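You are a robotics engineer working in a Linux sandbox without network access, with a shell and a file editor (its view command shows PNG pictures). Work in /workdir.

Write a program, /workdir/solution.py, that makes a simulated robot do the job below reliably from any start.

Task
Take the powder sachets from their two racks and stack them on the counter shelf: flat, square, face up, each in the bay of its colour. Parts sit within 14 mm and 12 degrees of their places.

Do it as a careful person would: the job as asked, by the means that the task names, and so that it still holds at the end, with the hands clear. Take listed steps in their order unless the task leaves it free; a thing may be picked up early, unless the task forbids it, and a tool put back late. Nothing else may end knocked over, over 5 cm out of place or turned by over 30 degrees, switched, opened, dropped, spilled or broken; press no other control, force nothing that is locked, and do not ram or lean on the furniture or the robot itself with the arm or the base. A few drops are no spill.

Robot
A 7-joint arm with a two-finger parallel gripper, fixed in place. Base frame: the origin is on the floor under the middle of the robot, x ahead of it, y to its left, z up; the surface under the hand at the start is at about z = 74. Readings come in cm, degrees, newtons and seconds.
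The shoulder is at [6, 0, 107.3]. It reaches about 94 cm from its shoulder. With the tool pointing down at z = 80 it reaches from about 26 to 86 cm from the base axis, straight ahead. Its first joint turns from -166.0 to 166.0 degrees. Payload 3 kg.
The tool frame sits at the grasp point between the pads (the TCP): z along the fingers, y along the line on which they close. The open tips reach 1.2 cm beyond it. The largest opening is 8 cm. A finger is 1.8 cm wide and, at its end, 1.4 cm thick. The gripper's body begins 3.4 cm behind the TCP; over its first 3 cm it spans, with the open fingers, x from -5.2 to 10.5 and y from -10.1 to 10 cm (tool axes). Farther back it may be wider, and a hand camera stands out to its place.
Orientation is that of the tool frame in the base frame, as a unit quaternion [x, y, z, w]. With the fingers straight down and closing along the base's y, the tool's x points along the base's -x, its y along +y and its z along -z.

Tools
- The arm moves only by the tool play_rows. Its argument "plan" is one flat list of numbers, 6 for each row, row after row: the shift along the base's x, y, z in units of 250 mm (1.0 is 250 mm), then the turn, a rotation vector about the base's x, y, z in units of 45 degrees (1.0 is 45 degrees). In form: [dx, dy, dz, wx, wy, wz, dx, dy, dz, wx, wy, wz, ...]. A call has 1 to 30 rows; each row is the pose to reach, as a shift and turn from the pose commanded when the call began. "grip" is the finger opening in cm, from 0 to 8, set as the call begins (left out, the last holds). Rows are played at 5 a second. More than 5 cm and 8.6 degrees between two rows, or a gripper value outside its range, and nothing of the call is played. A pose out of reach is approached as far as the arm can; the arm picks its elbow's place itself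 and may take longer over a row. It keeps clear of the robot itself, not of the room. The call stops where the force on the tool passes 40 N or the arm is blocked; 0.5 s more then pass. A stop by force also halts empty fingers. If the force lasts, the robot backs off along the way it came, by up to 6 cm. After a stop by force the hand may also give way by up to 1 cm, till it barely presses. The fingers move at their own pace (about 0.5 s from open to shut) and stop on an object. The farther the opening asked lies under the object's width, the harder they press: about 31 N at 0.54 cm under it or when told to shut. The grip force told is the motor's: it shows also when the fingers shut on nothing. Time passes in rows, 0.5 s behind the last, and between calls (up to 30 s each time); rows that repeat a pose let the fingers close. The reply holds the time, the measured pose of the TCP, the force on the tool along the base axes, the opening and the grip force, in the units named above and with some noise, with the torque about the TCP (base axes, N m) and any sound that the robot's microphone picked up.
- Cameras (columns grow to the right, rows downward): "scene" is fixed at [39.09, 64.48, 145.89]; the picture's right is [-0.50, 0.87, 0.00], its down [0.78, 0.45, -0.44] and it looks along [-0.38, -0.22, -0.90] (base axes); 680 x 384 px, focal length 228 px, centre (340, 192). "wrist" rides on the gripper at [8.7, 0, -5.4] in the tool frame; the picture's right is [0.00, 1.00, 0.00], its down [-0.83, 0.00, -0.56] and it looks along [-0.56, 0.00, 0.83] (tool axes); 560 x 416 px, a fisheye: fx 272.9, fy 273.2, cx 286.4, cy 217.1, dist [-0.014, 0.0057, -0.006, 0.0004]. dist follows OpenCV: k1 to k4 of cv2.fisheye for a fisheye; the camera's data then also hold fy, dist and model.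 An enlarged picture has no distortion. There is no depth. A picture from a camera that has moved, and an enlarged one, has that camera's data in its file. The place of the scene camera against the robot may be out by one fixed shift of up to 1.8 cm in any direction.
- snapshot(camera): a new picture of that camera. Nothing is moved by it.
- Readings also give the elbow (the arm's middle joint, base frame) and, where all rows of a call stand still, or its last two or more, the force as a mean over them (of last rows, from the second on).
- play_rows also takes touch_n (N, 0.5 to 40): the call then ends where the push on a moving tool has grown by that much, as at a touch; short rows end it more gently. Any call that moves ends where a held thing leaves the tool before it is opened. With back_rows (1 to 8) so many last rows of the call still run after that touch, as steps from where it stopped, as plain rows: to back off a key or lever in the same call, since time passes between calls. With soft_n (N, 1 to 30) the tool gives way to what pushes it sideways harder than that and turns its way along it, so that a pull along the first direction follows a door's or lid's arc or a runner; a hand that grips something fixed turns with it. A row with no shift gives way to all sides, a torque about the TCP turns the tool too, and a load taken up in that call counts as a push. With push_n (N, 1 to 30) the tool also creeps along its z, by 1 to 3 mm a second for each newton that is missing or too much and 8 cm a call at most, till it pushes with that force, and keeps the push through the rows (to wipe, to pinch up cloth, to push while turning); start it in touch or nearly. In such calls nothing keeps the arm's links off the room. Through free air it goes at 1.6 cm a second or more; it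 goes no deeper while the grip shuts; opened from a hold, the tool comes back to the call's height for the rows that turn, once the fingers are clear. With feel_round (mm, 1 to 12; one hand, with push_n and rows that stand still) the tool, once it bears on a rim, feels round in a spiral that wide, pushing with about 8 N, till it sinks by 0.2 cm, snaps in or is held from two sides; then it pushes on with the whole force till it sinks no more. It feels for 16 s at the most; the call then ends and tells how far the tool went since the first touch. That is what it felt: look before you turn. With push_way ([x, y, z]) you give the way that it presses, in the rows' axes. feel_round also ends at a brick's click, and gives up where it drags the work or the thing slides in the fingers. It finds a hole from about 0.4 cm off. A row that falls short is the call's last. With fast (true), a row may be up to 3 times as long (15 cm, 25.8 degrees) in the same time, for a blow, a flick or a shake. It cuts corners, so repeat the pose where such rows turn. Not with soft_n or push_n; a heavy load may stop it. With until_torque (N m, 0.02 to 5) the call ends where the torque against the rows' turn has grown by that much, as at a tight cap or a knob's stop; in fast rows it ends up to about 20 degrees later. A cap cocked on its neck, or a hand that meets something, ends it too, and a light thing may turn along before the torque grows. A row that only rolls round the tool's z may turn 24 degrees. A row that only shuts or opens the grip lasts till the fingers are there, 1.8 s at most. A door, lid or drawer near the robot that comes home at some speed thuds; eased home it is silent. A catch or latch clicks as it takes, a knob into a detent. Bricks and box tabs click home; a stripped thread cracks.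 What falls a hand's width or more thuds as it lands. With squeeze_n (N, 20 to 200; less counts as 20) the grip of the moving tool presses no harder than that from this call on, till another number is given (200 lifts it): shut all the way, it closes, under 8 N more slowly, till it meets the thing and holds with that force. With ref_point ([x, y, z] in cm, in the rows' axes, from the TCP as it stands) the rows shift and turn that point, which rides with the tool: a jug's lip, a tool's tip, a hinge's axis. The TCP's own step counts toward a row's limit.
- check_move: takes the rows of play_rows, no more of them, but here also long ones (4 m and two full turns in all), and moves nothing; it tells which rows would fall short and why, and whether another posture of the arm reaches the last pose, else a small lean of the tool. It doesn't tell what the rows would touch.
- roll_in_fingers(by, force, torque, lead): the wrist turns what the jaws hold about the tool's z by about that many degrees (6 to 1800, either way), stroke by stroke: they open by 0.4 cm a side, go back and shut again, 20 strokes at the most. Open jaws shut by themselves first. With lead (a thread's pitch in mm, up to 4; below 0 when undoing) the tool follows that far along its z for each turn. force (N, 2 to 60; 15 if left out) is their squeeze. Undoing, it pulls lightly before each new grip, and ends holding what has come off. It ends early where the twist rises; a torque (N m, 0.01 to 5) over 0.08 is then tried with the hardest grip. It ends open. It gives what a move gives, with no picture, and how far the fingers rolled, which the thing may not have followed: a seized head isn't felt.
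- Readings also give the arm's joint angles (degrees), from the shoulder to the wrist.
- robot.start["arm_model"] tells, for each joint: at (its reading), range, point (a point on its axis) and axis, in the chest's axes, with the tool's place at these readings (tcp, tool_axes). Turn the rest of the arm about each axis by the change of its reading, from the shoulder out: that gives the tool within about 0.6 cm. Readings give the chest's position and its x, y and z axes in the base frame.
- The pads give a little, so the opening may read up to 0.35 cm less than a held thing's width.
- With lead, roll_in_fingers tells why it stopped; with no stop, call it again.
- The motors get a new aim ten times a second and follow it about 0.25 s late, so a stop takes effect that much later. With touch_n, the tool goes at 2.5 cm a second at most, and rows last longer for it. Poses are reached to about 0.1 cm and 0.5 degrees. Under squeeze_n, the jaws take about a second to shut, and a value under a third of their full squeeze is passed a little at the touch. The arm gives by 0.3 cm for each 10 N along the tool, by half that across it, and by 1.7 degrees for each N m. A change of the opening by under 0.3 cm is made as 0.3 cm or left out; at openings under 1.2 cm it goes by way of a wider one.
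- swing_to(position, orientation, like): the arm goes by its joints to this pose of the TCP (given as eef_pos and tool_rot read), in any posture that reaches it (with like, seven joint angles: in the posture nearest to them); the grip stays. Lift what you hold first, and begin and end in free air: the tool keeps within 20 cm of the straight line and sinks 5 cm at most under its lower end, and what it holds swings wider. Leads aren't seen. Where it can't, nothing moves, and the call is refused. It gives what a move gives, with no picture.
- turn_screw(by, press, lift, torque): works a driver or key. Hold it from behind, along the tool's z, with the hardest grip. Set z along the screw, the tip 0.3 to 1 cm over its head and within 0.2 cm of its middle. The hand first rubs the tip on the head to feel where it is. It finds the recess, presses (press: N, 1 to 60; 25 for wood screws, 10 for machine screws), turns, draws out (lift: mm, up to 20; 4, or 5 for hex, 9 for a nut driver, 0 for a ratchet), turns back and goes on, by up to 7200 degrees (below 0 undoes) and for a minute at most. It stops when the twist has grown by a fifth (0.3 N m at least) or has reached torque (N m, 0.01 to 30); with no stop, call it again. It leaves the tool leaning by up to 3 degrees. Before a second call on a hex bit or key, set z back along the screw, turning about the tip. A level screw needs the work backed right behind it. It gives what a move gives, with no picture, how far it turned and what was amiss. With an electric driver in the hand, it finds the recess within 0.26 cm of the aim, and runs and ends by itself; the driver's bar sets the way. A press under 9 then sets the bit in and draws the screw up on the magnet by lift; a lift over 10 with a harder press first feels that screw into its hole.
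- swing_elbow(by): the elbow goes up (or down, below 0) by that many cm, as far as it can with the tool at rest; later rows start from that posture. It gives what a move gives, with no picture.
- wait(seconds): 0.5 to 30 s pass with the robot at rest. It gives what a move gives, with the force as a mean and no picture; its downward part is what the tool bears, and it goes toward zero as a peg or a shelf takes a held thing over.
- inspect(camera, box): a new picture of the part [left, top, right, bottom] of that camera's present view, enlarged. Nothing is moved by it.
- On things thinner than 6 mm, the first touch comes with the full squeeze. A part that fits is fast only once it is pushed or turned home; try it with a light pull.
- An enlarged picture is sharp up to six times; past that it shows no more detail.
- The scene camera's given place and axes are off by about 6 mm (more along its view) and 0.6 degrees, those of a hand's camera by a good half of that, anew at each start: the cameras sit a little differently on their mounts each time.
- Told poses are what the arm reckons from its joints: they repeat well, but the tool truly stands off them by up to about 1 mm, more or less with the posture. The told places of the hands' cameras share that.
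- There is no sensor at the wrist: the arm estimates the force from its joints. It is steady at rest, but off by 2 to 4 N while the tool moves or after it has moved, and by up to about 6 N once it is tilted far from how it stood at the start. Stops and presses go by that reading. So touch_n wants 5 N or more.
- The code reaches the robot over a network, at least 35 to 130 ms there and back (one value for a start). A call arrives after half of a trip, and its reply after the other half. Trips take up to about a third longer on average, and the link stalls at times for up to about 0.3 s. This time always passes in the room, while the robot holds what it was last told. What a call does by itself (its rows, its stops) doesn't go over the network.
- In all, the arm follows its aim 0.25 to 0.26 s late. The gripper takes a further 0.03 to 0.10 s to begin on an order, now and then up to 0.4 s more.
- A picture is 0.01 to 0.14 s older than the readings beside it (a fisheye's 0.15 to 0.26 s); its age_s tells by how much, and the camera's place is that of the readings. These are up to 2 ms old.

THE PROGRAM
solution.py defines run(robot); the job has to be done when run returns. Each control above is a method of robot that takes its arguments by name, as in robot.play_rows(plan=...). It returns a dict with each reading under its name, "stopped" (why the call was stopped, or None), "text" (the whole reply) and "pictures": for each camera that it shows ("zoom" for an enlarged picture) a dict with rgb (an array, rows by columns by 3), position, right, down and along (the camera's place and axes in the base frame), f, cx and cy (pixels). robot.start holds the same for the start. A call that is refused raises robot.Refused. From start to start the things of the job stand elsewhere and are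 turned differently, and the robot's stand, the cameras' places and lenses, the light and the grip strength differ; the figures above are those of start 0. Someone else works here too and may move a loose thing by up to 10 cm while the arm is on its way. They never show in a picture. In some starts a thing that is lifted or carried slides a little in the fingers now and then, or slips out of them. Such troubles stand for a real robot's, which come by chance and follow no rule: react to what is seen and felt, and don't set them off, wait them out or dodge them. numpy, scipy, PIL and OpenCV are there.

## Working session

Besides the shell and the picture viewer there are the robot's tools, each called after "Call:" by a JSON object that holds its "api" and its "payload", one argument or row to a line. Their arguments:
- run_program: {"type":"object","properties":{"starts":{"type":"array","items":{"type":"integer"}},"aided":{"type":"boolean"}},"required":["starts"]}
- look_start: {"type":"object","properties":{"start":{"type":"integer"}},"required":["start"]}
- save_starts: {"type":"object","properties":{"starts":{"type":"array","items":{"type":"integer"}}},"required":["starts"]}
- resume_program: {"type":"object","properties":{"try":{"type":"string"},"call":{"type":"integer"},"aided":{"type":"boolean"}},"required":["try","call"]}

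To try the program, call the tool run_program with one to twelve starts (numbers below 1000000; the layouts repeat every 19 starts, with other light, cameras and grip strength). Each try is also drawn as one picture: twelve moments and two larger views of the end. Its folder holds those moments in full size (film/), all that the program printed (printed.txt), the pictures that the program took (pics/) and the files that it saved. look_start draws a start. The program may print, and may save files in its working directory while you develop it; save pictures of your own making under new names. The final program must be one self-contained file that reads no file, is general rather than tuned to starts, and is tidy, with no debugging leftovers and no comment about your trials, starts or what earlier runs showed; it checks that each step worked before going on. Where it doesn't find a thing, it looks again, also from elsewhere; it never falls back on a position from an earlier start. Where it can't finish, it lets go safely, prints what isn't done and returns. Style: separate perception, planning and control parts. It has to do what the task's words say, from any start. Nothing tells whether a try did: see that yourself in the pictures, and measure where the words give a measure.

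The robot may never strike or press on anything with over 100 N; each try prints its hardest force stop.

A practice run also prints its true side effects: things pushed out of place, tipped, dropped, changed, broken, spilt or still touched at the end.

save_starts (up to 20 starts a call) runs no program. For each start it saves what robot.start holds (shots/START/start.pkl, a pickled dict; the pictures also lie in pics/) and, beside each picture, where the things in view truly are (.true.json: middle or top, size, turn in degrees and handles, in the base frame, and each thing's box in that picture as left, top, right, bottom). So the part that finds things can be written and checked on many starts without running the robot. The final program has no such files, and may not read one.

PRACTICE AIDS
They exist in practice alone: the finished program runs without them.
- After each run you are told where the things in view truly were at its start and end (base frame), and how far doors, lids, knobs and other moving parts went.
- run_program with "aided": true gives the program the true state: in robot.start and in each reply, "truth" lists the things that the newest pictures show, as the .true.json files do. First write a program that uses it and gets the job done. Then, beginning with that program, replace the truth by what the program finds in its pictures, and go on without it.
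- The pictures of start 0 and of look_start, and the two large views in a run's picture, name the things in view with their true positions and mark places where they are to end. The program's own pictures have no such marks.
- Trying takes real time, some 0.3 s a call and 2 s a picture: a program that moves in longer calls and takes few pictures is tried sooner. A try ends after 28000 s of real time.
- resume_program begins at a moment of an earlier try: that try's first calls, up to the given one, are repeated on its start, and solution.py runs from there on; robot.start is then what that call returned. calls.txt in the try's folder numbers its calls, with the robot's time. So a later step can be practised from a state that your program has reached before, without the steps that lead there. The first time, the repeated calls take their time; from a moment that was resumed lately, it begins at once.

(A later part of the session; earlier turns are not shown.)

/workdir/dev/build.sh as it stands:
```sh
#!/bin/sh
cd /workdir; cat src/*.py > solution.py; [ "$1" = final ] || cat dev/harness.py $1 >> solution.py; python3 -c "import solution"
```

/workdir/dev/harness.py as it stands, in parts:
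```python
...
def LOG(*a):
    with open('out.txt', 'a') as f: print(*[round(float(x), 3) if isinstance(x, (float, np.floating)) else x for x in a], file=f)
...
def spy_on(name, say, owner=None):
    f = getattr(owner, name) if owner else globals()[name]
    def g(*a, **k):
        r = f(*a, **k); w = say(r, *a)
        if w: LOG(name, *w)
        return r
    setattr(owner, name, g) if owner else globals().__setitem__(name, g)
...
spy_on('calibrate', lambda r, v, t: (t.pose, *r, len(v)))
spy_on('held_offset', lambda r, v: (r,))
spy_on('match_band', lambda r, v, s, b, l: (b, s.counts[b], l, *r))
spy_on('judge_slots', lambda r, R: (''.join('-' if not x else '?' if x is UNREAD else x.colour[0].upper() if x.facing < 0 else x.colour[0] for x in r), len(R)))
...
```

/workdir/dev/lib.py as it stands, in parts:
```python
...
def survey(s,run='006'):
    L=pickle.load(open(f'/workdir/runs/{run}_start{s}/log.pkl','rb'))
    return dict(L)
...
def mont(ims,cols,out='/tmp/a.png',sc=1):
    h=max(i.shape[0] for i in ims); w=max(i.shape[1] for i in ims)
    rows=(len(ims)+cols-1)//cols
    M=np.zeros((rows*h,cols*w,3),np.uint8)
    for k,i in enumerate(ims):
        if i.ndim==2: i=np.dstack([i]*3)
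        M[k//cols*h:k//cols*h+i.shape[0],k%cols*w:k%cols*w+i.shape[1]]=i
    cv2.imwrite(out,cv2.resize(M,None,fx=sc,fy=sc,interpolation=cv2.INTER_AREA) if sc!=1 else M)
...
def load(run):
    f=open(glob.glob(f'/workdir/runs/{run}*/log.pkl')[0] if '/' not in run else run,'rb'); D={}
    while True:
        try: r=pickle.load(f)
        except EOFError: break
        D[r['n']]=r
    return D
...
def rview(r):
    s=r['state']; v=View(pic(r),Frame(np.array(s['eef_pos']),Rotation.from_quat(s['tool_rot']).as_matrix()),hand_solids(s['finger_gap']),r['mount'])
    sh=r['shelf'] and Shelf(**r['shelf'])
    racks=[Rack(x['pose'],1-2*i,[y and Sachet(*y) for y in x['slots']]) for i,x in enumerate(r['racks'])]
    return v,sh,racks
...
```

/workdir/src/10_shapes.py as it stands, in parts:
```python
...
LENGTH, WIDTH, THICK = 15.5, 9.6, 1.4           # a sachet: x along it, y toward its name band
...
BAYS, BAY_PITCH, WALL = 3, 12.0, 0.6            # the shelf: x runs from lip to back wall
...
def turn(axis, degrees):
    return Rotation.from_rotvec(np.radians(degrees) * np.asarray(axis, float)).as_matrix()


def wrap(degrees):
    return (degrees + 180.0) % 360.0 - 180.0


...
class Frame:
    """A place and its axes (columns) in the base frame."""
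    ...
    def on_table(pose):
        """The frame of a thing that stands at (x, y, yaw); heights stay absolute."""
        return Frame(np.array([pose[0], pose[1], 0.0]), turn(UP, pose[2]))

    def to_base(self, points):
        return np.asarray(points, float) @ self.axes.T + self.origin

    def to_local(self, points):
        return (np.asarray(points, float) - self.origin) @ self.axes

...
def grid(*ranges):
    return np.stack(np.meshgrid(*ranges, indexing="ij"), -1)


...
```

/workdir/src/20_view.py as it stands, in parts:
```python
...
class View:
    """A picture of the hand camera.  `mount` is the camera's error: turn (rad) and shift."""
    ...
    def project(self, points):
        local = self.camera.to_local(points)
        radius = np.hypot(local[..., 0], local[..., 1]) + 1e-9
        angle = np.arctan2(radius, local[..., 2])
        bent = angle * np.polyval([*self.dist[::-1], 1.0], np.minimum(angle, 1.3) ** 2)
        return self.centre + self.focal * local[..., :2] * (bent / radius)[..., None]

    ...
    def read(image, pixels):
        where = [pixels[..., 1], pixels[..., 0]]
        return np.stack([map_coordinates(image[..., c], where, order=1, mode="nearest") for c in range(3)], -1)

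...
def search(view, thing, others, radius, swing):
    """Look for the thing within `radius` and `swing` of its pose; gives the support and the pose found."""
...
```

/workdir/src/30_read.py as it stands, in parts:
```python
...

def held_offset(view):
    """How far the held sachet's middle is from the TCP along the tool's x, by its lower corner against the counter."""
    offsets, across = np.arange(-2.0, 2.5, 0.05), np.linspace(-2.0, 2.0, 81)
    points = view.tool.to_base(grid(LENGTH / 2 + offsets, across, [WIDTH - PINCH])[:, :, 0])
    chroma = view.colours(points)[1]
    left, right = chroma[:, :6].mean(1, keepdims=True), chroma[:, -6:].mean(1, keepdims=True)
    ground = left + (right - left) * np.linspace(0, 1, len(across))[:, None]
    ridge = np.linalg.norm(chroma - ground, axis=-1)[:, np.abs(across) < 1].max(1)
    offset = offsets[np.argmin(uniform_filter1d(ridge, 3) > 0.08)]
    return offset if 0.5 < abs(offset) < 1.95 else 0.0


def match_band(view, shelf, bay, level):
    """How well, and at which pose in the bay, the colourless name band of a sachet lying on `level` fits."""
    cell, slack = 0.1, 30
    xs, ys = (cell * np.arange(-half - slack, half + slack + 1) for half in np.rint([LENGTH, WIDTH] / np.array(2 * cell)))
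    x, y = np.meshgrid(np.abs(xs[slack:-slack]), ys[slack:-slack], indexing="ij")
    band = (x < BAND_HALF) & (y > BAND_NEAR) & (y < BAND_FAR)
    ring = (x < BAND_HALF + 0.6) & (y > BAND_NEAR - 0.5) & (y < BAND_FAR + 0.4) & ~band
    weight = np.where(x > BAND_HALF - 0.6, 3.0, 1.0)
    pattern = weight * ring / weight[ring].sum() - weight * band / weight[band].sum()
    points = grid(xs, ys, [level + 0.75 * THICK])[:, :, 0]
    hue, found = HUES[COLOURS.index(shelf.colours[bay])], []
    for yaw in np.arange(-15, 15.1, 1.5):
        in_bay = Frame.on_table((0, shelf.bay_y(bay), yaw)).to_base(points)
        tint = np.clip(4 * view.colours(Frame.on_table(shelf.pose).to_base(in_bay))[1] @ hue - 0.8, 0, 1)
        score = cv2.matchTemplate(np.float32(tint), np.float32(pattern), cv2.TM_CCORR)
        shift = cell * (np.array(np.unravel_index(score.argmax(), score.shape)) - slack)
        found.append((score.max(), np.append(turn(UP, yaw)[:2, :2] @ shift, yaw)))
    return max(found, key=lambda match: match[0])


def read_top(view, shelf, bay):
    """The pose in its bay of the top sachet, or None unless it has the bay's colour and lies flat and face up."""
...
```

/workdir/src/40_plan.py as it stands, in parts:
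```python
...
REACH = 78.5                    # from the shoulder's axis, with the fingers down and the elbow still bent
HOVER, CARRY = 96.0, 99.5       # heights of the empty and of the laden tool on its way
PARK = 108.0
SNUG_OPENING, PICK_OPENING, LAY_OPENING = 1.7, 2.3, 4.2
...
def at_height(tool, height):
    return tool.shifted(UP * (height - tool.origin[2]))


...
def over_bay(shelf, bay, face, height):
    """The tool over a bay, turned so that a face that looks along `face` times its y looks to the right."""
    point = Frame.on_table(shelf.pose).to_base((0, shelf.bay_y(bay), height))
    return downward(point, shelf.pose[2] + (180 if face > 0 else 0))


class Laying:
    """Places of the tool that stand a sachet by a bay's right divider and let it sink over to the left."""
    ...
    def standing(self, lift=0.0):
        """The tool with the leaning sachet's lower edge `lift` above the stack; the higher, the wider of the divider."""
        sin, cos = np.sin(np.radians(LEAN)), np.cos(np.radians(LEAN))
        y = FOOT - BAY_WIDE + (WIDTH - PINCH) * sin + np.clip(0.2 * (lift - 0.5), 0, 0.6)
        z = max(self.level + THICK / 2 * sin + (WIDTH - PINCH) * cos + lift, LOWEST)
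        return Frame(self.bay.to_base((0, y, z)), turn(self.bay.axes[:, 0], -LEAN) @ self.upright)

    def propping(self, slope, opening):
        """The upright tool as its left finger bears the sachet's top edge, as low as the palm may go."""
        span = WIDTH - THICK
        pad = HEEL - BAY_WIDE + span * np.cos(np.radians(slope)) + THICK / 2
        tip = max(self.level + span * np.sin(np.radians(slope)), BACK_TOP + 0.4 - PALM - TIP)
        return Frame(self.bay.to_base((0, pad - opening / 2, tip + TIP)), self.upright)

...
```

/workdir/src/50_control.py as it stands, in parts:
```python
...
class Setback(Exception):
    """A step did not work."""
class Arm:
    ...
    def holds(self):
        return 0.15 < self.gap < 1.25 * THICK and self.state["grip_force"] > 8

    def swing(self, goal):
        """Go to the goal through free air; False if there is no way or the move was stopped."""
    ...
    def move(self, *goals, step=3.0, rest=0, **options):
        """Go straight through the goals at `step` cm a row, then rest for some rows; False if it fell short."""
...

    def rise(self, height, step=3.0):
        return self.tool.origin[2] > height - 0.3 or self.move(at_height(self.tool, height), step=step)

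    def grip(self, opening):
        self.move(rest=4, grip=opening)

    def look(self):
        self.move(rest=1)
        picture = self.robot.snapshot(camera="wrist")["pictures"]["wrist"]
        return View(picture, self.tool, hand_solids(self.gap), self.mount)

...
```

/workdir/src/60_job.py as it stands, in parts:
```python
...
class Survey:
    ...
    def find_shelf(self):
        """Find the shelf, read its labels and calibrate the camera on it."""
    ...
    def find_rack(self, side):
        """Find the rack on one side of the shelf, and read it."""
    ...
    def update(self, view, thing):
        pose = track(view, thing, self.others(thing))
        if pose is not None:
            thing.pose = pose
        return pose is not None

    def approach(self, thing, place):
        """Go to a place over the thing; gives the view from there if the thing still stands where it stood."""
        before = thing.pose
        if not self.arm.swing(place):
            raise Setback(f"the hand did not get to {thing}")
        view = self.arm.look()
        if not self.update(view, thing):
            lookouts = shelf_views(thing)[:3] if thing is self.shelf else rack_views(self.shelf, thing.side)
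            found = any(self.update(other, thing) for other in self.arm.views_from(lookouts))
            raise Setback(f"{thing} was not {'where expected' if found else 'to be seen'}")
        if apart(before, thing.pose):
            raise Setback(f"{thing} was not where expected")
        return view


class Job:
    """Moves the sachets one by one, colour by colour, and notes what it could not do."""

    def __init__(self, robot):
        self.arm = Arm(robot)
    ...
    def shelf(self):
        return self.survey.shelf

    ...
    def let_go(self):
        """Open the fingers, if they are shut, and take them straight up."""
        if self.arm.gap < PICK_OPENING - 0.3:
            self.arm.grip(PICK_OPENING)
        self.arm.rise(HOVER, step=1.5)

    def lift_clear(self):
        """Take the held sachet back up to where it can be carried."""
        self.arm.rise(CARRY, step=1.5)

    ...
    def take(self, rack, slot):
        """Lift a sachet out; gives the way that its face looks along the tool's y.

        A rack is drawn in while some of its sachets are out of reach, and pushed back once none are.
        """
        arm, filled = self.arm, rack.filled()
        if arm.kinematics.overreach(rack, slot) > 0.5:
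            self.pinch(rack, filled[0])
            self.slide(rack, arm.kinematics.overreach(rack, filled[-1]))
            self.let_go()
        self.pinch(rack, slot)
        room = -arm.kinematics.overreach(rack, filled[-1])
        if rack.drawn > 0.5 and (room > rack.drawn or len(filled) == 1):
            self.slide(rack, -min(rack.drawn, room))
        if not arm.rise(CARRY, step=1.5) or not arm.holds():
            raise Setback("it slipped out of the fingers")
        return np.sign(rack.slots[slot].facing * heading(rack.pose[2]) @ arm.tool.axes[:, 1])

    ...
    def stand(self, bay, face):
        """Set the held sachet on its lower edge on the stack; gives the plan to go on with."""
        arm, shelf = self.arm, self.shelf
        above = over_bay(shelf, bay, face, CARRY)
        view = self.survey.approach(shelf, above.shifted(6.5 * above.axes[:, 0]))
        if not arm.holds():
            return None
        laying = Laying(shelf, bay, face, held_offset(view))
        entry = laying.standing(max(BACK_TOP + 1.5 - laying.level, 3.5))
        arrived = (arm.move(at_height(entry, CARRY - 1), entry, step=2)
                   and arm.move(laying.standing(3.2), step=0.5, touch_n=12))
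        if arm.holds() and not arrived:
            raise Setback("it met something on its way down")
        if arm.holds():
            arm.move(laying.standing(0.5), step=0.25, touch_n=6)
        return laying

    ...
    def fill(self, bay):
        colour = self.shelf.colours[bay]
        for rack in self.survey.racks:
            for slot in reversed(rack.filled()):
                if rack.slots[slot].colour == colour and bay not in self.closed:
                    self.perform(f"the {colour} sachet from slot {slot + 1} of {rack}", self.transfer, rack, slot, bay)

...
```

```bash
cd /workdir && cat dev/lib.py && ls shots | head -30 && ls shots/0 shots/0/* | head && python3 -c "
import json,glob
f=sorted(glob.glob('shots/0/**/*.true.json',recursive=True))[0]
for t in json.load(open(f)):
    if 'sachet' not in t['name'] or 'rack' in t['name']: print(t)
"
```

```text
import glob,pickle,sys,time,json
exec(''.join(open(f).read() for f in sorted(glob.glob('/workdir/src/*.py'))))
np.set_printoptions(precision=2,suppress=True,linewidth=200)
def survey(s,run='006'):
    L=pickle.load(open(f'/workdir/runs/{run}_start{s}/log.pkl','rb'))
    return dict(L)
def true_racks(s):
    t=json.load(open(f'/workdir/shots/{s%19}/pics/000_scene.true.json'))['things']
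    c=np.array([x['centre'] for x in t]); out=[]
    for g in (c[:9],c[9:]):
        k=np.arange(len(g))-4; A=np.polyfit(k,g[:,:2],1)
        out.append(np.array([A[1,0],A[1,1],np.degrees(np.arctan2(A[0,1],A[0,0]))]))
    return out
def draw(view,things,sc=2):
    im=cv2.resize((255*(view.rgb[:,:,::-1]/255)**.75).astype(np.uint8),None,fx=sc,fy=sc,interpolation=cv2.INTER_CUBIC)
    for t in things:
        p=Frame.on_table(t.pose).to_base(t.edges()[0]); p=p[view.sees(p,things)]
        for u in view.project(p): cv2.circle(im,tuple(np.rint((u+.5)*sc-.5).astype(int)),1,(255,255,0),-1)
    return im
def mont(ims,cols,out='/tmp/a.png',sc=1):
    h=max(i.shape[0] for i in ims); w=max(i.shape[1] for i in ims)
    rows=(len(ims)+cols-1)//cols
    M=np.zeros((rows*h,cols*w,3),np.uint8)
    for k,i in enumerate(ims):
        if i.ndim==2: i=np.dstack([i]*3)
        M[k//cols*h:k//cols*h+i.shape[0],k%cols*w:k%cols*w+i.shape[1]]=i
    cv2.imwrite(out,cv2.resize(M,None,fx=sc,fy=sc,interpolation=cv2.INTER_AREA) if sc!=1 else M)
def mkview(D,n,mount=np.zeros(6),gap=8):
    st=D['start']; f=lambda p:Frame(np.array(p['position'],float),np.array([p['right'],p['down'],p['along']],float).T)
    c0=f(st['pictures']['wrist']); T0=Frame(np.array(st['eef_pos']),Rotation.from_quat(st['tool_rot']).as_matrix())
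    c=f(D[n]['pictures']['wrist'])
    tool=Frame(c.to_base(c0.to_local(T0.origin)),c.axes@c0.axes.T@T0.axes)
    return View(D[n]['pictures']['wrist'],tool,hand_solids(gap),mount)

def scatter(x,y,cols,size=400,rad=2):
    im=np.full((size,size,3),255,np.uint8); x=np.asarray(x);y=np.asarray(y)
    x0,x1,y0,y1=x.min(),x.max(),y.min(),y.max()
    f=lambda a,b:(int(35+(a-x0)/(x1-x0)*(size-45)),int(size-20-(b-y0)/(y1-y0)*(size-30)))
    for t in np.linspace(0,1,5):
        a=x0+t*(x1-x0); b=y0+t*(y1-y0)
        cv2.putText(im,f'{a:.2f}',(f(a,y0)[0]-15,size-4),0,.35,(0,0,0),1); cv2.putText(im,f'{b:.2f}',(0,f(x0,b)[1]+4),0,.35,(0,0,0),1)
    for a,b,c,r in zip(x,y,cols,np.broadcast_to(rad,x.shape)): cv2.circle(im,f(a,b),int(r),c,-1)
    return im
BGR=[(0,140,255),(200,0,160),(0,170,0),(90,90,90)]

def load(run):
    f=open(glob.glob(f'/workdir/runs/{run}*/log.pkl')[0] if '/' not in run else run,'rb'); D={}
    while True:
        try: r=pickle.load(f)
        except EOFError: break
        D[r['n']]=r
    return D
def pic(r,cam=None):
    p=r['pictures'][cam or list(r['pictures'])[0]]; return dict(p,rgb=cv2.imdecode(p['rgb'],1))
def rview(r):
    s=r['state']; v=View(pic(r),Frame(np.array(s['eef_pos']),Rotation.from_quat(s['tool_rot']).as_matrix()),hand_solids(s['finger_gap']),r['mount'])
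    sh=r['shelf'] and Shelf(**r['shelf'])
    racks=[Rack(x['pose'],1-2*i,[y and Sachet(*y) for y in x['slots']]) for i,x in enumerate(r['racks'])]
    return v,sh,racks
def bgr(r,g=.75): return (255*(pic(r)['rgb'][:,:,::-1]/255)**g).astype(np.uint8)

def true_rack(r,rack):
    F=Frame.on_table(rack.pose); P=[];K=[]
    for t in r['truth']:
        c=F.to_local(t['centre'])
        if 'rack' in t['name'] and np.hypot(*c[:2])<3: return np.array([*t['centre'][:2],rack.pose[2]+wrap(2*(t['yaw']+90-rack.pose[2]))/2])
        if 'powder' in t['name'] and abs(c[2]-79.3)<.15 and abs(c[1])<3 and abs(c[0])<16 and t['tilt']>80: P.append(t['centre'][:2]);K.append(round(c[0]/3.5))
    if len(K)<3: return None
    A=np.polyfit(K,np.array(P),1); return np.array([A[1,0],A[1,1],np.degrees(np.arctan2(A[0,1],A[0,0]))])
0
1
10
11
12
13
14
15
16
17
18
2
3
4
5
6
7
8
9
shots/0/start.pkl

shots/0:
pics
start.pkl

shots/0/pics:
000_scene.json
000_scene.png
000_scene.true.jsonTraceback (most recent call last):
  File "<string>", line 5, in <module>
    if 'sachet' not in t['name'] or 'rack' in t['name']: print(t)
                       ~^^^^^^^^
TypeError: string indices must be integers, not 'str'
```

```bash
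cd /workdir && python3 - <<'E'
exec(open('dev/lib.py').read())
st=pickle.load(open('shots/0/start.pkl','rb'))
print(st['arm_model']['range'])
t=json.load(open('shots/0/pics/000_scene.true.json'))
print(t.keys()); print(t['things'][0]); 
for k in t:
    if k!='things': print(k,str(t[k])[:600])
E
for s in 0 9 12; do grep swing runs/015_start$s/out.txt | sed -n '12,47p' | awk '{g=$0; sub(/.*q \[/,"",g); split(g,a,/[], ]+/); printf "%s/%s ", a[7], ($0 ~ /g 1\.[12]/ ? "L":"e")} END{print ""}'; done; grep -n -A12 'H.*5.55' runs/015_start14/out.txt | cut -c1-200; grep -A3 -B3 'play_.*g 1.2' runs/015_start9/out.txt | grep -A4 -m1 'z=xx'
```

```text
[[-164.0, 164.0], [-99.0, 99.0], [-164.0, 164.0], [6.0, 174.0], [-164.0, 164.0], [-33.0, 179.0], [-209.0, 119.0]]
dict_keys(['time_s', 'things'])
{'name': 'washing powder sachet', 'centre': [22.4, 51.4, 79.3], 'size': [9.6, 15.5, 1.4], 'yaw': 135.0, 'tilt': 90, 'foot_top_z': [74.5, 84.1], 'box': [297, 212, 350, 232]}
time_s 0.0
55/e 63/e -69/e -174/L -67/e -174/L -62/e -175/L 54/e 66/e 5/L 58/e -174/L 55/e 6/L -64/e -71/e -186/L -66/e -186/L -64/e -9/L 64/e -186/L 61/e -10/L 58/e -9/L -71/e -197/L -69/e -23/L -66/e -197/L 63/e -22/L 
80/e 78/e 80/e -52/e -58/e -162/L 17/e -161/e 101/e -86/e -60/e -172/L -53/e -172/L -48/e 8/L 77/e 80/e -172/L 79/e 9/L 77/e 9/L -58/e -182/L -56/e -4/L -51/e -182/L 79/e -4/L 78/e -3/L 76/e -182/L -60/e 
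66/e -37/e -156/L -30/e -155/L -18/e -156/L 68/e 32/L 61/e -93/e -156/e 55/e 32/L -41/e -169/L -27/e -168/L -21/e 15/L 67/e -169/L 64/e 15/L 59/e 14/L -39/e -183/L -33/e -5/L -25/e -183/L 66/e -5/L 63/e 63/e 
410:      H [-0.11 -0.16  5.55] 88 9.7
411-best_fit the shelf 0.877 [44.24 35.62 45.14] [ 0.    0.01 -0.01]
412-held_offset 0.0
413-   #336 play_ 569.7 [54.05, 25.91, 93.93] F [-0.1, -1.8, 0.2] g 0.4 24.0 q [29, 9, 2, 129, -25, 41, 5] 
414-   #337 play_ 573.1 [54.11, 25.73, 86.93] F [0.2, -0.8, 1.2] g 0.4 23.5 q [29, 17, 1, 130, -30, 33, 10] 
415-   #338 play_ 575.2 [54.27, 25.63, 85.84] F [-0.7, 0.8, 1.5] g 0.38 24.5 q [29, 19, 0, 130, -31, 31, 12] stopped in row 8: the force on the tool changed by as much as was aske
416-stood 2.091
417-   #339 play_ 576.8 [54.27, 25.63, 85.84] F [-0.4, 0.7, 0.1] g 2.28 0.1 q [29, 19, 0, 130, -31, 31, 12] 
418-   #340 play_ 578.8 [53.35, 26.51, 84.29] F [1.5, -0.7, -1.1] g 2.28 0.5 q [17, 21, 11, 129, -8, 31, -10] 
419-   #341 play_ 581.4 [51.77, 28.18, 82.54] F [1.9, -1.3, -2.1] g 4.18 0.1 q [20, 23, 11, 129, -10, 29, -7] 
420-   #342 play_ 583.2 [51.69, 28.13, 99.45] F [1.3, -2.0, -1.2] g 4.18 0.0 q [17, 4, 15, 126, -1, 51, -12] 
421-   #344 pic
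422-      T owder sachet [53.4, 26.8, 77.0] -45.0 0 [76.2, 77.7]
```

View /workdir/runs/015_start9/film.png

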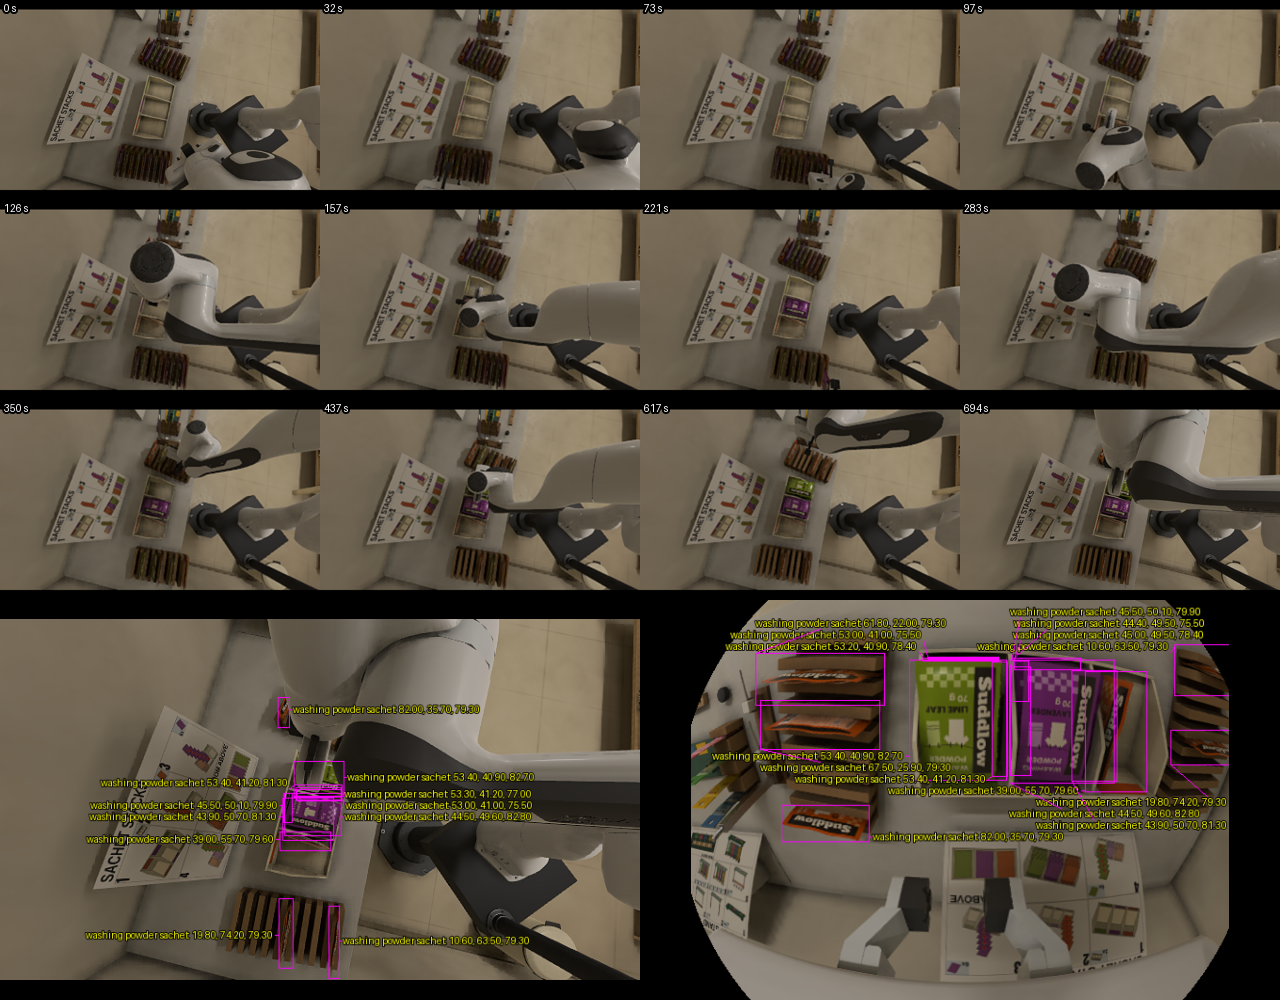

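```bash
cd /workdir && python3 - <<'E'
exec(open('dev/lib.py').read())
ims=[]
for run in ['015_start0','009_start1','009_start2','009_start3','013_start4','009_start5','013_start6','009_start7','013_start8','015_start9','013_start10','015_start11','015_start12','015_start14','015_start16']:
    D=load(run); r=[r for r in D.values() if len(r['racks'])==2][0]
    v,sh,racks=rview(r)
    # top-down resample around the right rack
    F=Frame.on_table(racks[1].pose)
    P=F.to_base(grid(np.arange(28,-28,-.2),np.arange(14,-40,-.2),[74])[:,:,0])
    ks=list(D); r0=D[ks[ks.index(r['n'])-1]]; v=rview(r0)[0]
    im=View.read(v.rgb,v.project(P))[:,:,::-1]; im=(255*(im/255)**.7).astype(np.uint8).copy()
    cv2.putText(im,run[9:],(5,15),0,.5,(0,0,255),2); cv2.line(im,(int((14+13)/.2),0),(int((14+13)/.2),280),(255,255,0),1)
    ims.append(im)
mont(ims,5)
E
```

```text
(no output)
```

View /tmp/a.png

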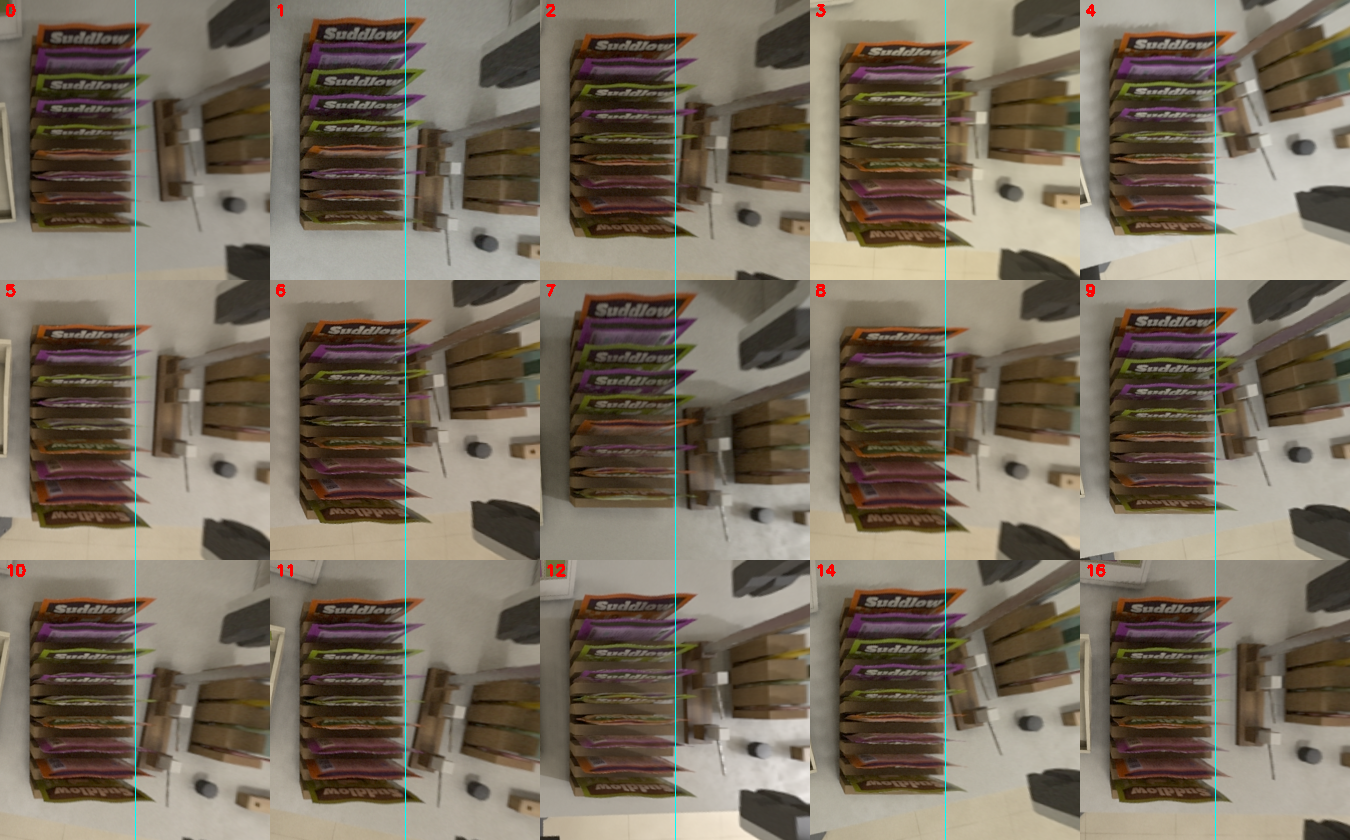

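```bash
cd /workdir && cp -r src src_v1 && python3 - <<'E'
import re
def sub(f,a,b):
    s=open(f).read(); assert s.count(a)==1,(f,a,s.count(a)); open(f,'w').write(s.replace(a,b))
sub('src/40_plan.py','HOVER, CARRY = 96.0, 99.5       # heights of the empty and of the laden tool on its way\nPARK = 108.0',
 'HOVER, SWING, PARK = 96.0, 99.5, 108.0          # heights of the tool: on straight ways, on swings, at the end')
sub('src/50_control.py','''    def rise(self''','''    def carry(self, goal):
        """Go straight to the goal, or higher up by the joints if the wrist has to turn the long way round."""
        posture = self.kinematics.posture(goal)
        if posture is not None and abs(posture[6] - self.state["joint angles"][6]) < 170:
            return self.move(goal, step=4.5)
        return self.rise(SWING) and self.swing(at_height(goal, SWING)) and self.move(goal)

    def rise(self''')
s=open('src/60_job.py').read()
s=s.replace('''    def approach(self, thing, place):
        """Go to a place over the thing; gives the view from there if the thing still stands where it stood."""
        before = thing.pose
        if not self.arm.swing(place):
            raise Setback(f"the hand did not get to {thing}")
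        view = self.arm.look()
''','''    def confirm(self, thing):
        """A view from here, if it shows the thing still standing where it stood."""
        before, view = thing.pose, self.arm.look()
''')
s=s.replace('''            raise Setback(f"{thing} was not where expected")
        return view
''','''            raise Setback(f"{thing} was not where expected")
        return view

    def approach(self, thing, place):
        if not self.arm.swing(place):
            raise Setback(f"the hand did not get to {thing}")
        return self.confirm(thing)
''')
a=s.index('        above = over_bay(shelf, bay, face, CARRY)'); b=s.index('        if arm.holds() and not arrived')
s=s[:a]+'''        if not arm.carry(Laying(shelf, bay, face, 0).entry()) and arm.holds():
            raise Setback("the hand did not get to the shelf")
        if not arm.holds():
            return None
        self.survey.confirm(shelf)
        laying = Laying(shelf, bay, face, 0)
        arrived = arm.move(laying.entry(), laying.standing(3.2), step=0.5, touch_n=12)
'''+s[b:]
s=s.replace('arm.rise(CARRY, step=1.5) or','arm.rise(HOVER, step=1.5) or').replace('self.arm.rise(CARRY, step=1.5)','self.arm.rise(HOVER, step=1.5)').replace('CARRY','SWING')
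open('src/60_job.py','w').write(s)
sub('src/40_plan.py','''    def propping(self''','''    def entry(self):
        return at_height(self.standing(np.inf), HOVER)

    def propping(self''')
s=open('src/40_plan.py').read()
s=s.replace('at_height(self.standing(np.inf), HOVER)','at_height(self.standing(WIDTH), HOVER)')
open('src/40_plan.py','w').write(s)
s=open('src/30_read.py').read()
a=s.index('def held_offset'); b=s.index('def match_band'); open('src/30_read.py','w').write(s[:a]+s[b:])
s=open('dev/harness.py').read().replace("spy_on('held_offset', lambda r, v: (r,))\n",""); open('dev/harness.py','w').write(s)
E
cat > dev/x3.py <<'E'
# drops over the own bay at random heights
import random
class Job(Job):
    def stand(s, bay, face):
        arm = s.arm; rnd = random.Random(arm.state['time'])
        laying = Laying(s.shelf, bay, face, 0)
        ok = arm.carry(laying.entry()); LOG('carry', ok)
        s.survey.confirm(s.shelf)
        top = HOVER - laying.standing().origin[2]
        lift = min(rnd.uniform(3, 1.3 * top), top)
        arm.move(laying.standing(lift), step=2)
        arm.grip(1.7)
        LOG('DROP layer', s.shelf.counts[bay], 'lift', lift, 'face', face)
        return laying
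    def see_top(s, bay):
        view = s.arm.look(); pose = read_top(view, s.shelf, bay) if s.survey.update(view, s.shelf) else None
        LOG('RESULT', pose); return pose
    def work(s):
        s.survey.find_shelf()
        for side in (1, -1): s.survey.find_rack(side)
        for bay in range(BAYS): s.fill(bay)
E
dev/build.sh dev/x3.py
```

```text
(no output)
```

Call:
{"api": "run_program", "payload": {
  "starts": [3,13,15],
  "aided": true
}}

```text
start 3: the program ran to its end; ended at 348 s after 247 calls; force stops 0; side effects: none; picture: runs/016_start3/film.png
truly, at the start (base frame, cm): washing powder sachet middle [4.7, 50.7, 79.3], turned 135.0 degrees; washing powder sachet middle [6.4, 53.7, 79.3], turned 135.0 degrees; washing powder sachet middle [8.2, 56.7, 79.3], turned 135.0 degrees; washing powder sachet middle [9.9, 59.8, 79.3], turned 135.0 degrees; washing powder sachet middle [11.7, 62.8, 79.3], turned 135.0 degrees; washing powder sachet middle [13.4, 65.9, 79.3], turned 135.0 degrees; washing powder sachet middle [15.1, 68.9, 79.3], turned 135.0 degrees; washing powder sachet middle [16.9, 71.9, 79.3], turned 135.0 degrees; washing powder sachet middle [18.6, 75.0, 79.3], turned 135.0 degrees; washing powder sachet middle [48.8, 3.2, 79.3], turned 135.0 degrees; washing powder sachet middle [51.1, 5.8, 79.3], turned 135.0 degrees; washing powder sachet middle [53.4, 8.4, 79.3], turned 135.0 degrees; washing powder sachet middle [55.7, 11.0, 79.3], turned 135.0 degrees; washing powder sachet middle [58.1, 13.6, 79.3], turned 135.0 degrees; washing powder sachet middle [60.4, 16.2, 79.3], turned 135.0 degrees; washing powder sachet middle [62.7, 18.8, 79.3], turned 135.0 degrees
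truly, at the end (base frame, cm): washing powder sachet middle [23.2, 46.7, 78.4], turned 131.0 degrees; washing powder sachet middle [33.0, 39.9, 78.4], turned -46.0 degrees; washing powder sachet middle [8.2, 56.7, 79.3], turned 10.0 degrees; washing powder sachet middle [24.8, 47.4, 77.0], turned -47.0 degrees; washing powder sachet middle [13.4, 65.8, 79.3], turned 10.0 degrees; washing powder sachet middle [25.5, 47.2, 75.5], turned -45.0 degrees; washing powder sachet middle [44.7, 28.0, 79.5], turned 138.0 degrees; washing powder sachet middle [33.3, 39.3, 75.5], turned -46.0 degrees; washing powder sachet middle [48.7, 3.1, 79.3], turned 76.0 degrees; washing powder sachet middle [51.1, 5.7, 79.3], turned 76.0 degrees; washing powder sachet middle [31.6, 37.3, 81.3], turned -38.0 degrees; washing powder sachet middle [55.7, 11.0, 79.3], turned 76.0 degrees; washing powder sachet middle [58.0, 13.6, 79.3], turned 76.0 degrees; washing powder sachet middle [33.4, 38.4, 79.9], turned -48.0 degrees; washing powder sachet middle [62.7, 18.8, 79.3], turned 76.0 degrees; washing powder sachet middle [26.8, 20.8, 74.7], turned -126.0 degrees
Not done: the orange sachet from slot 1 of the left rack: the top sachet does not lie flat and face up
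Not done: the purple sachet from slot 6 of the right rack: the top sachet lies askew or too far forward
Not done: the purple sachet from slot 3 of the right rack: the top sachet does not lie flat and face up
Not done: the green sachet from slot 8 of the left rack: the top sachet does not lie flat and face up
Not done: 2 sachets are left in the left rack
Not done: 6 sachets are left in the right rack

start 13: the program ran to its end; ended at 275 s after 188 calls; force stops 0; side effects: st orange was dropped, not set down; st orange was dropped, not set down; st purple was dropped, not set down; st green was dropped, not set down; picture: runs/016_start13/film.png
truly, at the start (base frame, cm): washing powder sachet middle [5.3, 64.1, 79.3], turned 135.0 degrees; washing powder sachet middle [8.3, 66.0, 79.3], turned 135.0 degrees; washing powder sachet middle [11.2, 67.9, 79.3], turned 135.0 degrees; washing powder sachet middle [14.1, 69.8, 79.3], turned 135.0 degrees; washing powder sachet middle [17.1, 71.8, 79.3], turned 135.0 degrees; washing powder sachet middle [20.0, 73.7, 79.3], turned 135.0 degrees; washing powder sachet middle [22.9, 75.6, 79.3], turned 135.0 degrees; washing powder sachet middle [25.8, 77.5, 79.3], turned 135.0 degrees; washing powder sachet middle [28.8, 79.4, 79.3], turned 135.0 degrees; washing powder sachet middle [57.9, 19.2, 79.3], turned -45.0 degrees; washing powder sachet middle [60.5, 21.6, 79.3], turned -45.0 degrees; washing powder sachet middle [63.1, 24.0, 79.3], turned -45.0 degrees; washing powder sachet middle [65.7, 26.4, 79.3], turned -45.0 degrees; washing powder sachet middle [68.2, 28.7, 79.3], turned -45.0 degrees; washing powder sachet middle [70.8, 31.1, 79.3], turned -45.0 degrees; washing powder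 sachet middle [73.4, 33.5, 79.3], turned -45.0 degrees
truly, at the end (base frame, cm): washing powder sachet middle [28.4, 51.5, 78.4], turned 128.0 degrees; washing powder sachet middle [3.6, 63.1, 79.3], turned -52.0 degrees; washing powder sachet middle [6.6, 65.1, 79.3], turned -52.0 degrees; washing powder sachet middle [34.8, 40.6, 77.3], turned 132.0 degrees; washing powder sachet middle [32.3, 54.3, 77.0], turned -46.0 degrees; washing powder sachet middle [15.5, 70.7, 79.3], turned -50.0 degrees; washing powder sachet middle [31.6, 55.4, 75.5], turned -45.0 degrees; washing powder sachet middle [51.7, 34.8, 79.5], turned 140.0 degrees; washing powder sachet middle [40.8, 46.4, 75.5], turned -51.0 degrees; washing powder sachet middle [57.9, 19.2, 79.3], turned -45.0 degrees; washing powder sachet middle [60.5, 21.6, 79.3], turned -45.0 degrees; washing powder sachet middle [63.1, 24.0, 79.3], turned -45.0 degrees; washing powder sachet middle [65.7, 26.4, 79.3], turned -45.0 degrees; washing powder sachet middle [68.2, 28.7, 79.3], turned -45.0 degrees; washing powder sachet middle [70.8, 31.1, 79.3], turned -45.0 degrees; washing powder sachet middle [73.4, 33.5, 79.3], turned -45.0 degrees
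Not done: the orange sachet from slot 1 of the left rack: the top sachet does not lie flat and face up
Not done: the purple sachet from slot 4 of the left rack: the top sachet does not lie flat and face up
Not done: the green sachet from slot 8 of the left rack: the top sachet does not lie flat and face up
Not done: 3 sachets are left in the left rack
Not done: 9 sachets are left in the right rack

start 15: the program ran to its end; ended at 302 s after 219 calls; force stops 0; side effects: st purple was dropped, not set down; st green was dropped, not set down; st green was dropped, not set down; st green was dropped, not set down; picture: runs/016_start15/film.png
truly, at the start (base frame, cm): washing powder sachet middle [12.0, 52.0, 79.3], turned 0.0 degrees; washing powder sachet middle [14.4, 54.6, 79.3], turned 0.0 degrees; washing powder sachet middle [16.8, 57.2, 79.3], turned 0.0 degrees; washing powder sachet middle [19.1, 59.8, 79.3], turned 0.0 degrees; washing powder sachet middle [21.5, 62.3, 79.3], turned 0.0 degrees; washing powder sachet middle [23.9, 64.9, 79.3], turned 0.0 degrees; washing powder sachet middle [26.2, 67.5, 79.3], turned 0.0 degrees; washing powder sachet middle [28.6, 70.1, 79.3], turned 0.0 degrees; washing powder sachet middle [31.0, 72.6, 79.3], turned 0.0 degrees; washing powder sachet middle [62.7, 14.7, 79.3], turned 0.0 degrees; washing powder sachet middle [65.1, 17.2, 79.3], turned 0.0 degrees; washing powder sachet middle [67.5, 19.7, 79.3], turned 0.0 degrees; washing powder sachet middle [69.9, 22.3, 79.3], turned 0.0 degrees; washing powder sachet middle [72.4, 24.8, 79.3], turned 0.0 degrees; washing powder sachet middle [74.8, 27.3, 79.3], turned 0.0 degrees; washing powder sachet middle [77.2, 29.8, 79.3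], turned 0.0 degrees
truly, at the end (base frame, cm): washing powder sachet middle [12.0, 54.1, 79.3], turned 50.0 degrees; washing powder sachet middle [14.9, 56.0, 79.3], turned 61.0 degrees; washing powder sachet middle [47.3, 29.7, 78.4], turned 136.0 degrees; washing powder sachet middle [19.7, 61.1, 79.3], turned 61.0 degrees; washing powder sachet middle [32.1, 48.9, 77.0], turned -45.0 degrees; washing powder sachet middle [48.6, 31.2, 77.0], turned -46.0 degrees; washing powder sachet middle [31.7, 47.5, 75.5], turned -45.0 degrees; washing powder sachet middle [41.4, 39.3, 75.5], turned 135.0 degrees; washing powder sachet middle [59.0, 10.8, 79.3], turned 52.0 degrees; washing powder sachet middle [61.5, 13.4, 79.3], turned 51.0 degrees; washing powder sachet middle [63.9, 16.0, 79.3], turned 51.0 degrees; washing powder sachet middle [25.0, 43.7, 79.8], turned -108.0 degrees; washing powder sachet middle [68.8, 21.0, 79.3], turned 51.0 degrees; washing powder sachet middle [71.2, 23.5, 79.3], turned 51.0 degrees; washing powder sachet middle [73.7, 26.0, 79.3], turned 51.0 degrees; washing powder sachet middle [76.1, 28.5, 79.3], turned 51.0 degrees
Not done: the orange sachet from slot 4 of the right rack: the top sachet does not lie flat and face up
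Not done: the purple sachet from slot 9 of the left rack: the top sachet does not lie flat and face up
Not done: the green sachet from slot 3 of the left rack: the top sachet does not lie flat and face up
Not done: 3 sachets are left in the left rack
Not done: 7 sachets are left in the right rack
```

```bash
cd /workdir && cat > dev/drops.py <<'E'
exec(open('/workdir/dev/lib.py').read())
import re
for d in sorted(glob.glob(f'/workdir/runs/{sys.argv[1]}_start*')):
    L=open(d+'/out.txt').read().split('\n'); print(d); F=None; on=False
    for l in L:
        if l.startswith('calibrate'):
            p=[float(x) for x in re.search(r'\[(.*?)\]',l).group(1).split()]; F=Frame.on_table(p)
        if l.startswith('DROP'): print(' ',l,end=' '); on=True
        if l.startswith('== '): on=False
        if l.startswith('      T') and on:
            m=re.search(r'T (.*?) \[(.*?)\] (\S+) (\S+) (.*)',l); c=F.to_local(eval('['+m.group(2)+']'))
            print('|',m.group(1)[-4:],c.round(1),'yaw',round(wrap(float(m.group(3))-p[2]+90)),'tilt',m.group(4),m.group(5),end=' ')
        if l.startswith('RESULT'): print('OK' if 'None' not in l else 'BAD')
E
python3 dev/drops.py 016; grep -A7 -m3 'H ' runs/016_start3/out.txt | cut -c1-150 | head -20; grep -B3 -m6 '^carry' runs/016_start3/out.txt | cut -c1-150
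```

```text
/workdir/runs/016_start13
  DROP layer 0 lift 3.614 face 1.0 | chet [-0.2 13.  75.5] yaw 0 tilt 0 [74.8, 76.2] OK
  DROP layer 1 lift 11.514 face 1.0 | chet [-0.2 11.7 77. ] yaw 0 tilt 0 [76.2, 77.7] OK
  DROP layer 2 lift 10.628 face 1.0 | chet [-5.1 12.5 78.4] yaw 173 tilt 180 [77.7, 79.1] BAD
  DROP layer 0 lift 7.922 face 1.0 | chet [ 0.1  0.  75.5] yaw -5 tilt 0 [74.8, 76.2] OK
  DROP layer 1 lift 12.251 face 1.0 | chet [-8.2  0.2 77.3] yaw 177 tilt 177 [76.1, 78.5] BAD
  DROP layer 0 lift 12.4 face 1.0 | chet [ -0.3 -15.8  79.5] yaw -175 tilt 110 [74.7, 84.2] BAD
/workdir/runs/016_start15
  DROP layer 0 lift 9.362 face 1.0 | chet [-2.4 11.8 76.4] yaw -2 tilt 8 [74.5, 78.2] OK
| chet [-0.8 11.9 75.5] yaw 0 tilt 0 [74.8, 76.2] OK
  DROP layer 1 lift 6.104 face 1.0 | chet [ 0.7 12.8 77. ] yaw 0 tilt 0 [76.2, 77.7] OK
  DROP layer 2 lift 10.801 face -1.0 OK
  DROP layer 3 lift 9.351 face 1.0 | chet [-8.1 14.1 79.8] yaw -63 tilt 6 [78.6, 81.0] BAD
  DROP layer 0 lift 12.4 face 1.0 | chet [ 0.4 -0.6 75.5] yaw -180 tilt 180 [74.8, 76.2] BAD
  DROP layer 0 lift 9.709 face 1.0 | chet [ -0.7 -11.5  75.5] yaw 0 tilt 0 [74.8, 76.2] OK
  DROP layer 1 lift 11.399 face -1.0 | chet [  0.2 -11.7  77. ] yaw -1 tilt 0 [76.2, 77.7] OK
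  DROP layer 2 lift 8.206 face 1.0 | chet [ -2.2 -11.6  78.4] yaw -179 tilt 180 [77.7, 79.1] | chet [ -0.2 -11.4  77. ] yaw -1 tilt 0 [76.2, 77.7] BAD
/workdir/runs/016_start3
  DROP layer 0 lift 10.491 face 1.0 | chet [-0.1 11.4 75.5] yaw 0 tilt 0 [74.8, 76.2] OK
  DROP layer 1 lift 4.887 face 1.0 | chet [-0.3 11.7 77. ] yaw -4 tilt 0 [76.2, 77.7] OK
  DROP layer 2 lift 10.801 face 1.0 | chet [-2.2 12.6 78.4] yaw 176 tilt 180 [77.7, 79.1] | chet [-0.5 12.  77. ] yaw -2 tilt 0 [76.2, 77.7] BAD
  DROP layer 0 lift 7.575 face 1.0 | chet [-0.3  0.6 75.5] yaw 0 tilt 0 [74.8, 76.2] OK
  DROP layer 1 lift 9.007 face 1.0 | chet [-0.4  0.5 77. ] yaw -2 tilt 0 [76.2, 77.7] OK
  DROP layer 2 lift 10.801 face -1.0 | chet [ 0.2  0.5 78.4] yaw -2 tilt 0 [77.7, 79.1] OK
  DROP layer 3 lift 8.806 face 1.0 OK
  DROP layer 4 lift 3.538 face -1.0 | chet [-0.   0.9 78.4] yaw 0 tilt 0 [77.7, 79.1] | chet [-0.5  0.  79.9] yaw -5 tilt 0 [79.1, 80.6] OK
OK
OK
  DROP layer 5 lift 3.786 face -1.0 | chet [-2.9  0.  81.3] yaw 7 tilt 0 [80.6, 82.0] | chet [-0.8 -0.5 79.9] yaw -3 tilt 0 [79.1, 80.6] OK
BAD
  DROP layer 0 lift 12.4 face 1.0 | chet [ -0.2 -15.8  79.5] yaw -177 tilt 110 [74.7, 84.2] BAD
      H [ 0.03 -0.06  2.85] 74 9.6
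best_fit the shelf 0.797 [33.62 39.31 44.95] [-0.02  0.   -0.02]
   #53 play_ 67.9 [26.47, 46.45, 92.85] F [-0.1, -0.6, -1.5] g 1.23 39.6 q [65, 8, 5, 130, -19, 50, -142] 
   #54 play_ 69.5 [26.51, 46.45, 92.84] F [-0.1, -0.5, -0.9] g 1.71 0.0 q [65, 8, 5, 130, -19, 50, -142]  heard: thud
DROP layer 0 lift 10.491 face 1.0
   #55 play_ 70.6 [26.53, 46.4, 99.42] F [0.0, 0.6, -1.8] g 1.71 0.0 q [65, 2, 6, 127, -17, 59, -145] 
   #57 pic
      T owder sachet [25.5, 47.3, 75.5] -45.0 0 [74.8, 76.2]
--
      H [ 0.01 -0.07  2.83] 74 9.7
best_fit the shelf 0.811 [33.6  39.35 44.9 ] [-0.02  0.01 -0.03]
   #71 play_ 92.0 [26.52, 46.57, 88.63] F [0.4, 2.5, -1.4] g 1.23 40.3 q [69, 13, 0, 130, -21, 45, -140] 
   #72 play_ 93.5 [26.48, 46.56, 88.67] F [-0.1, 0.8, 0.5] g 1.71 0.1 q [69, 13, 1, 130, -21, 45, -140] 
DROP layer 1 lift 4.887 face 1.0
   #73 play_ 94.9 [26.48, 46.5, 99.48] F [0.9, 1.9, -1.0] g 1.71 0.1 q [68, 2, 3, 127, -17, 59, -145] 
   #75 pic
      T owder sachet [25.2, 47.4, 77.0] -49.0 0 [76.2, 77.7]
--
      H [-0.04  0.01  2.87] 73 9.7
best_fit the shelf 0.814 [33.56 39.34 44.76] [-0.05 -0.02 -0.16]
   #48 pic
   #49 play_ 63.3 [15.03, 68.83, 95.98] F [0.6, 1.4, -1.6] g 1.23 39.7 q [80, 32, 3, 90, -1, 58, -67] 
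   #50 play_ 65.9 [26.5, 46.45, 95.94] F [-0.3, 0.3, -2.5] g 1.23 40.0 q [66, 6, 5, 128, -18, 55, -143] 
carry True
--
   #66 pic
   #67 play_ 87.0 [11.66, 62.73, 96.04] F [-0.4, 1.1, -1.7] g 1.23 39.6 q [82, 21, 3, 108, -1, 52, -64] 
   #68 play_ 89.6 [26.41, 46.45, 95.93] F [-0.6, 0.7, -1.1] g 1.23 40.3 q [66, 5, 4, 129, -18, 55, -143] 
carry True
--
   #84 pic
   #85 play_ 111.5 [4.71, 50.46, 95.97] F [0.1, 0.5, -2.6] g 1.23 39.5 q [74, 2, 18, 135, -1, 44, -58] 
   #86 play_ 114.1 [26.46, 46.61, 96.0] F [-0.6, 1.9, -1.9] g 1.23 40.1 q [60, 6, 10, 128, -19, 55, -142] 
carry True
--
   #103 pic
   #104 play_ 136.3 [18.65, 74.87, 96.0] F [-0.5, 1.8, -0.9] g 1.23 39.7 q [79, 46, 2, 66, -1, 68, -69] 
   #105 play_ 139.1 [34.89, 38.04, 96.04] F [-0.7, 2.1, -2.1] g 1.23 40.0 q [57, -1, 0, 137, -21, 49, -153] 
carry True
--
   #121 pic
   #122 play_ 160.8 [9.89, 59.64, 95.98] F [-1.0, 1.8, -2.6] g 1.23 39.9 q [82, 16, 4, 115, -2, 49, -63] 
   #123 play_ 163.3 [34.9, 38.06, 95.93] F [-0.8, 0.9, -2.2] g 1.23 40.5 q [60, -1, -3, 137, -21, 49, -153] 
carry True
--
   #139 pic
   #140 play_ 184.8 [6.51, 53.56, 95.99] F [-1.1, 0.6, -2.1] g 1.23 39.8 q [87, 6, 2, 128, 0, 45, -61] 
   #141 play_ 188.1 [34.92, 38.02, 95.94] F [-0.9, 2.7, -1.2] g 1.23 39.9 q [68, -1, -11, 137, -21, 49, 26] 
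carry True
```

```bash
cd /workdir && cat > dev/x3.py <<'E'
# drops over the own bay at random heights
import random
class Job(Job):
    def stand(s, bay, face):
        arm = s.arm; rnd = random.Random(arm.state['time'])
        laying = Laying(s.shelf, bay, face, 0)
        L = 40
        entry = Frame(laying.bay.to_base((0, 1.6, 94)), turn(laying.bay.axes[:, 0], -L) @ laying.upright)
        ok = arm.carry(entry); LOG('carry', ok)
        s.survey.confirm(s.shelf)
        z = min(rnd.uniform(89.5, 97), 94)
        arm.move(at_height(entry, z), step=2)
        g = rnd.choice([1.7, 8])
        arm.grip(g)
        LOG('DROP layer', s.shelf.counts[bay], 'z', z, 'g', g)
        return laying
    def see_top(s, bay):
        view = s.arm.look(); pose = read_top(view, s.shelf, bay) if s.survey.update(view, s.shelf) else None
        LOG('RESULT', pose); return pose
    def work(s):
        s.survey.find_shelf()
        for side in (1, -1): s.survey.find_rack(side)
        for bay in range(BAYS): s.fill(bay)
E
dev/build.sh dev/x3.py
```

```text
(no output)
```

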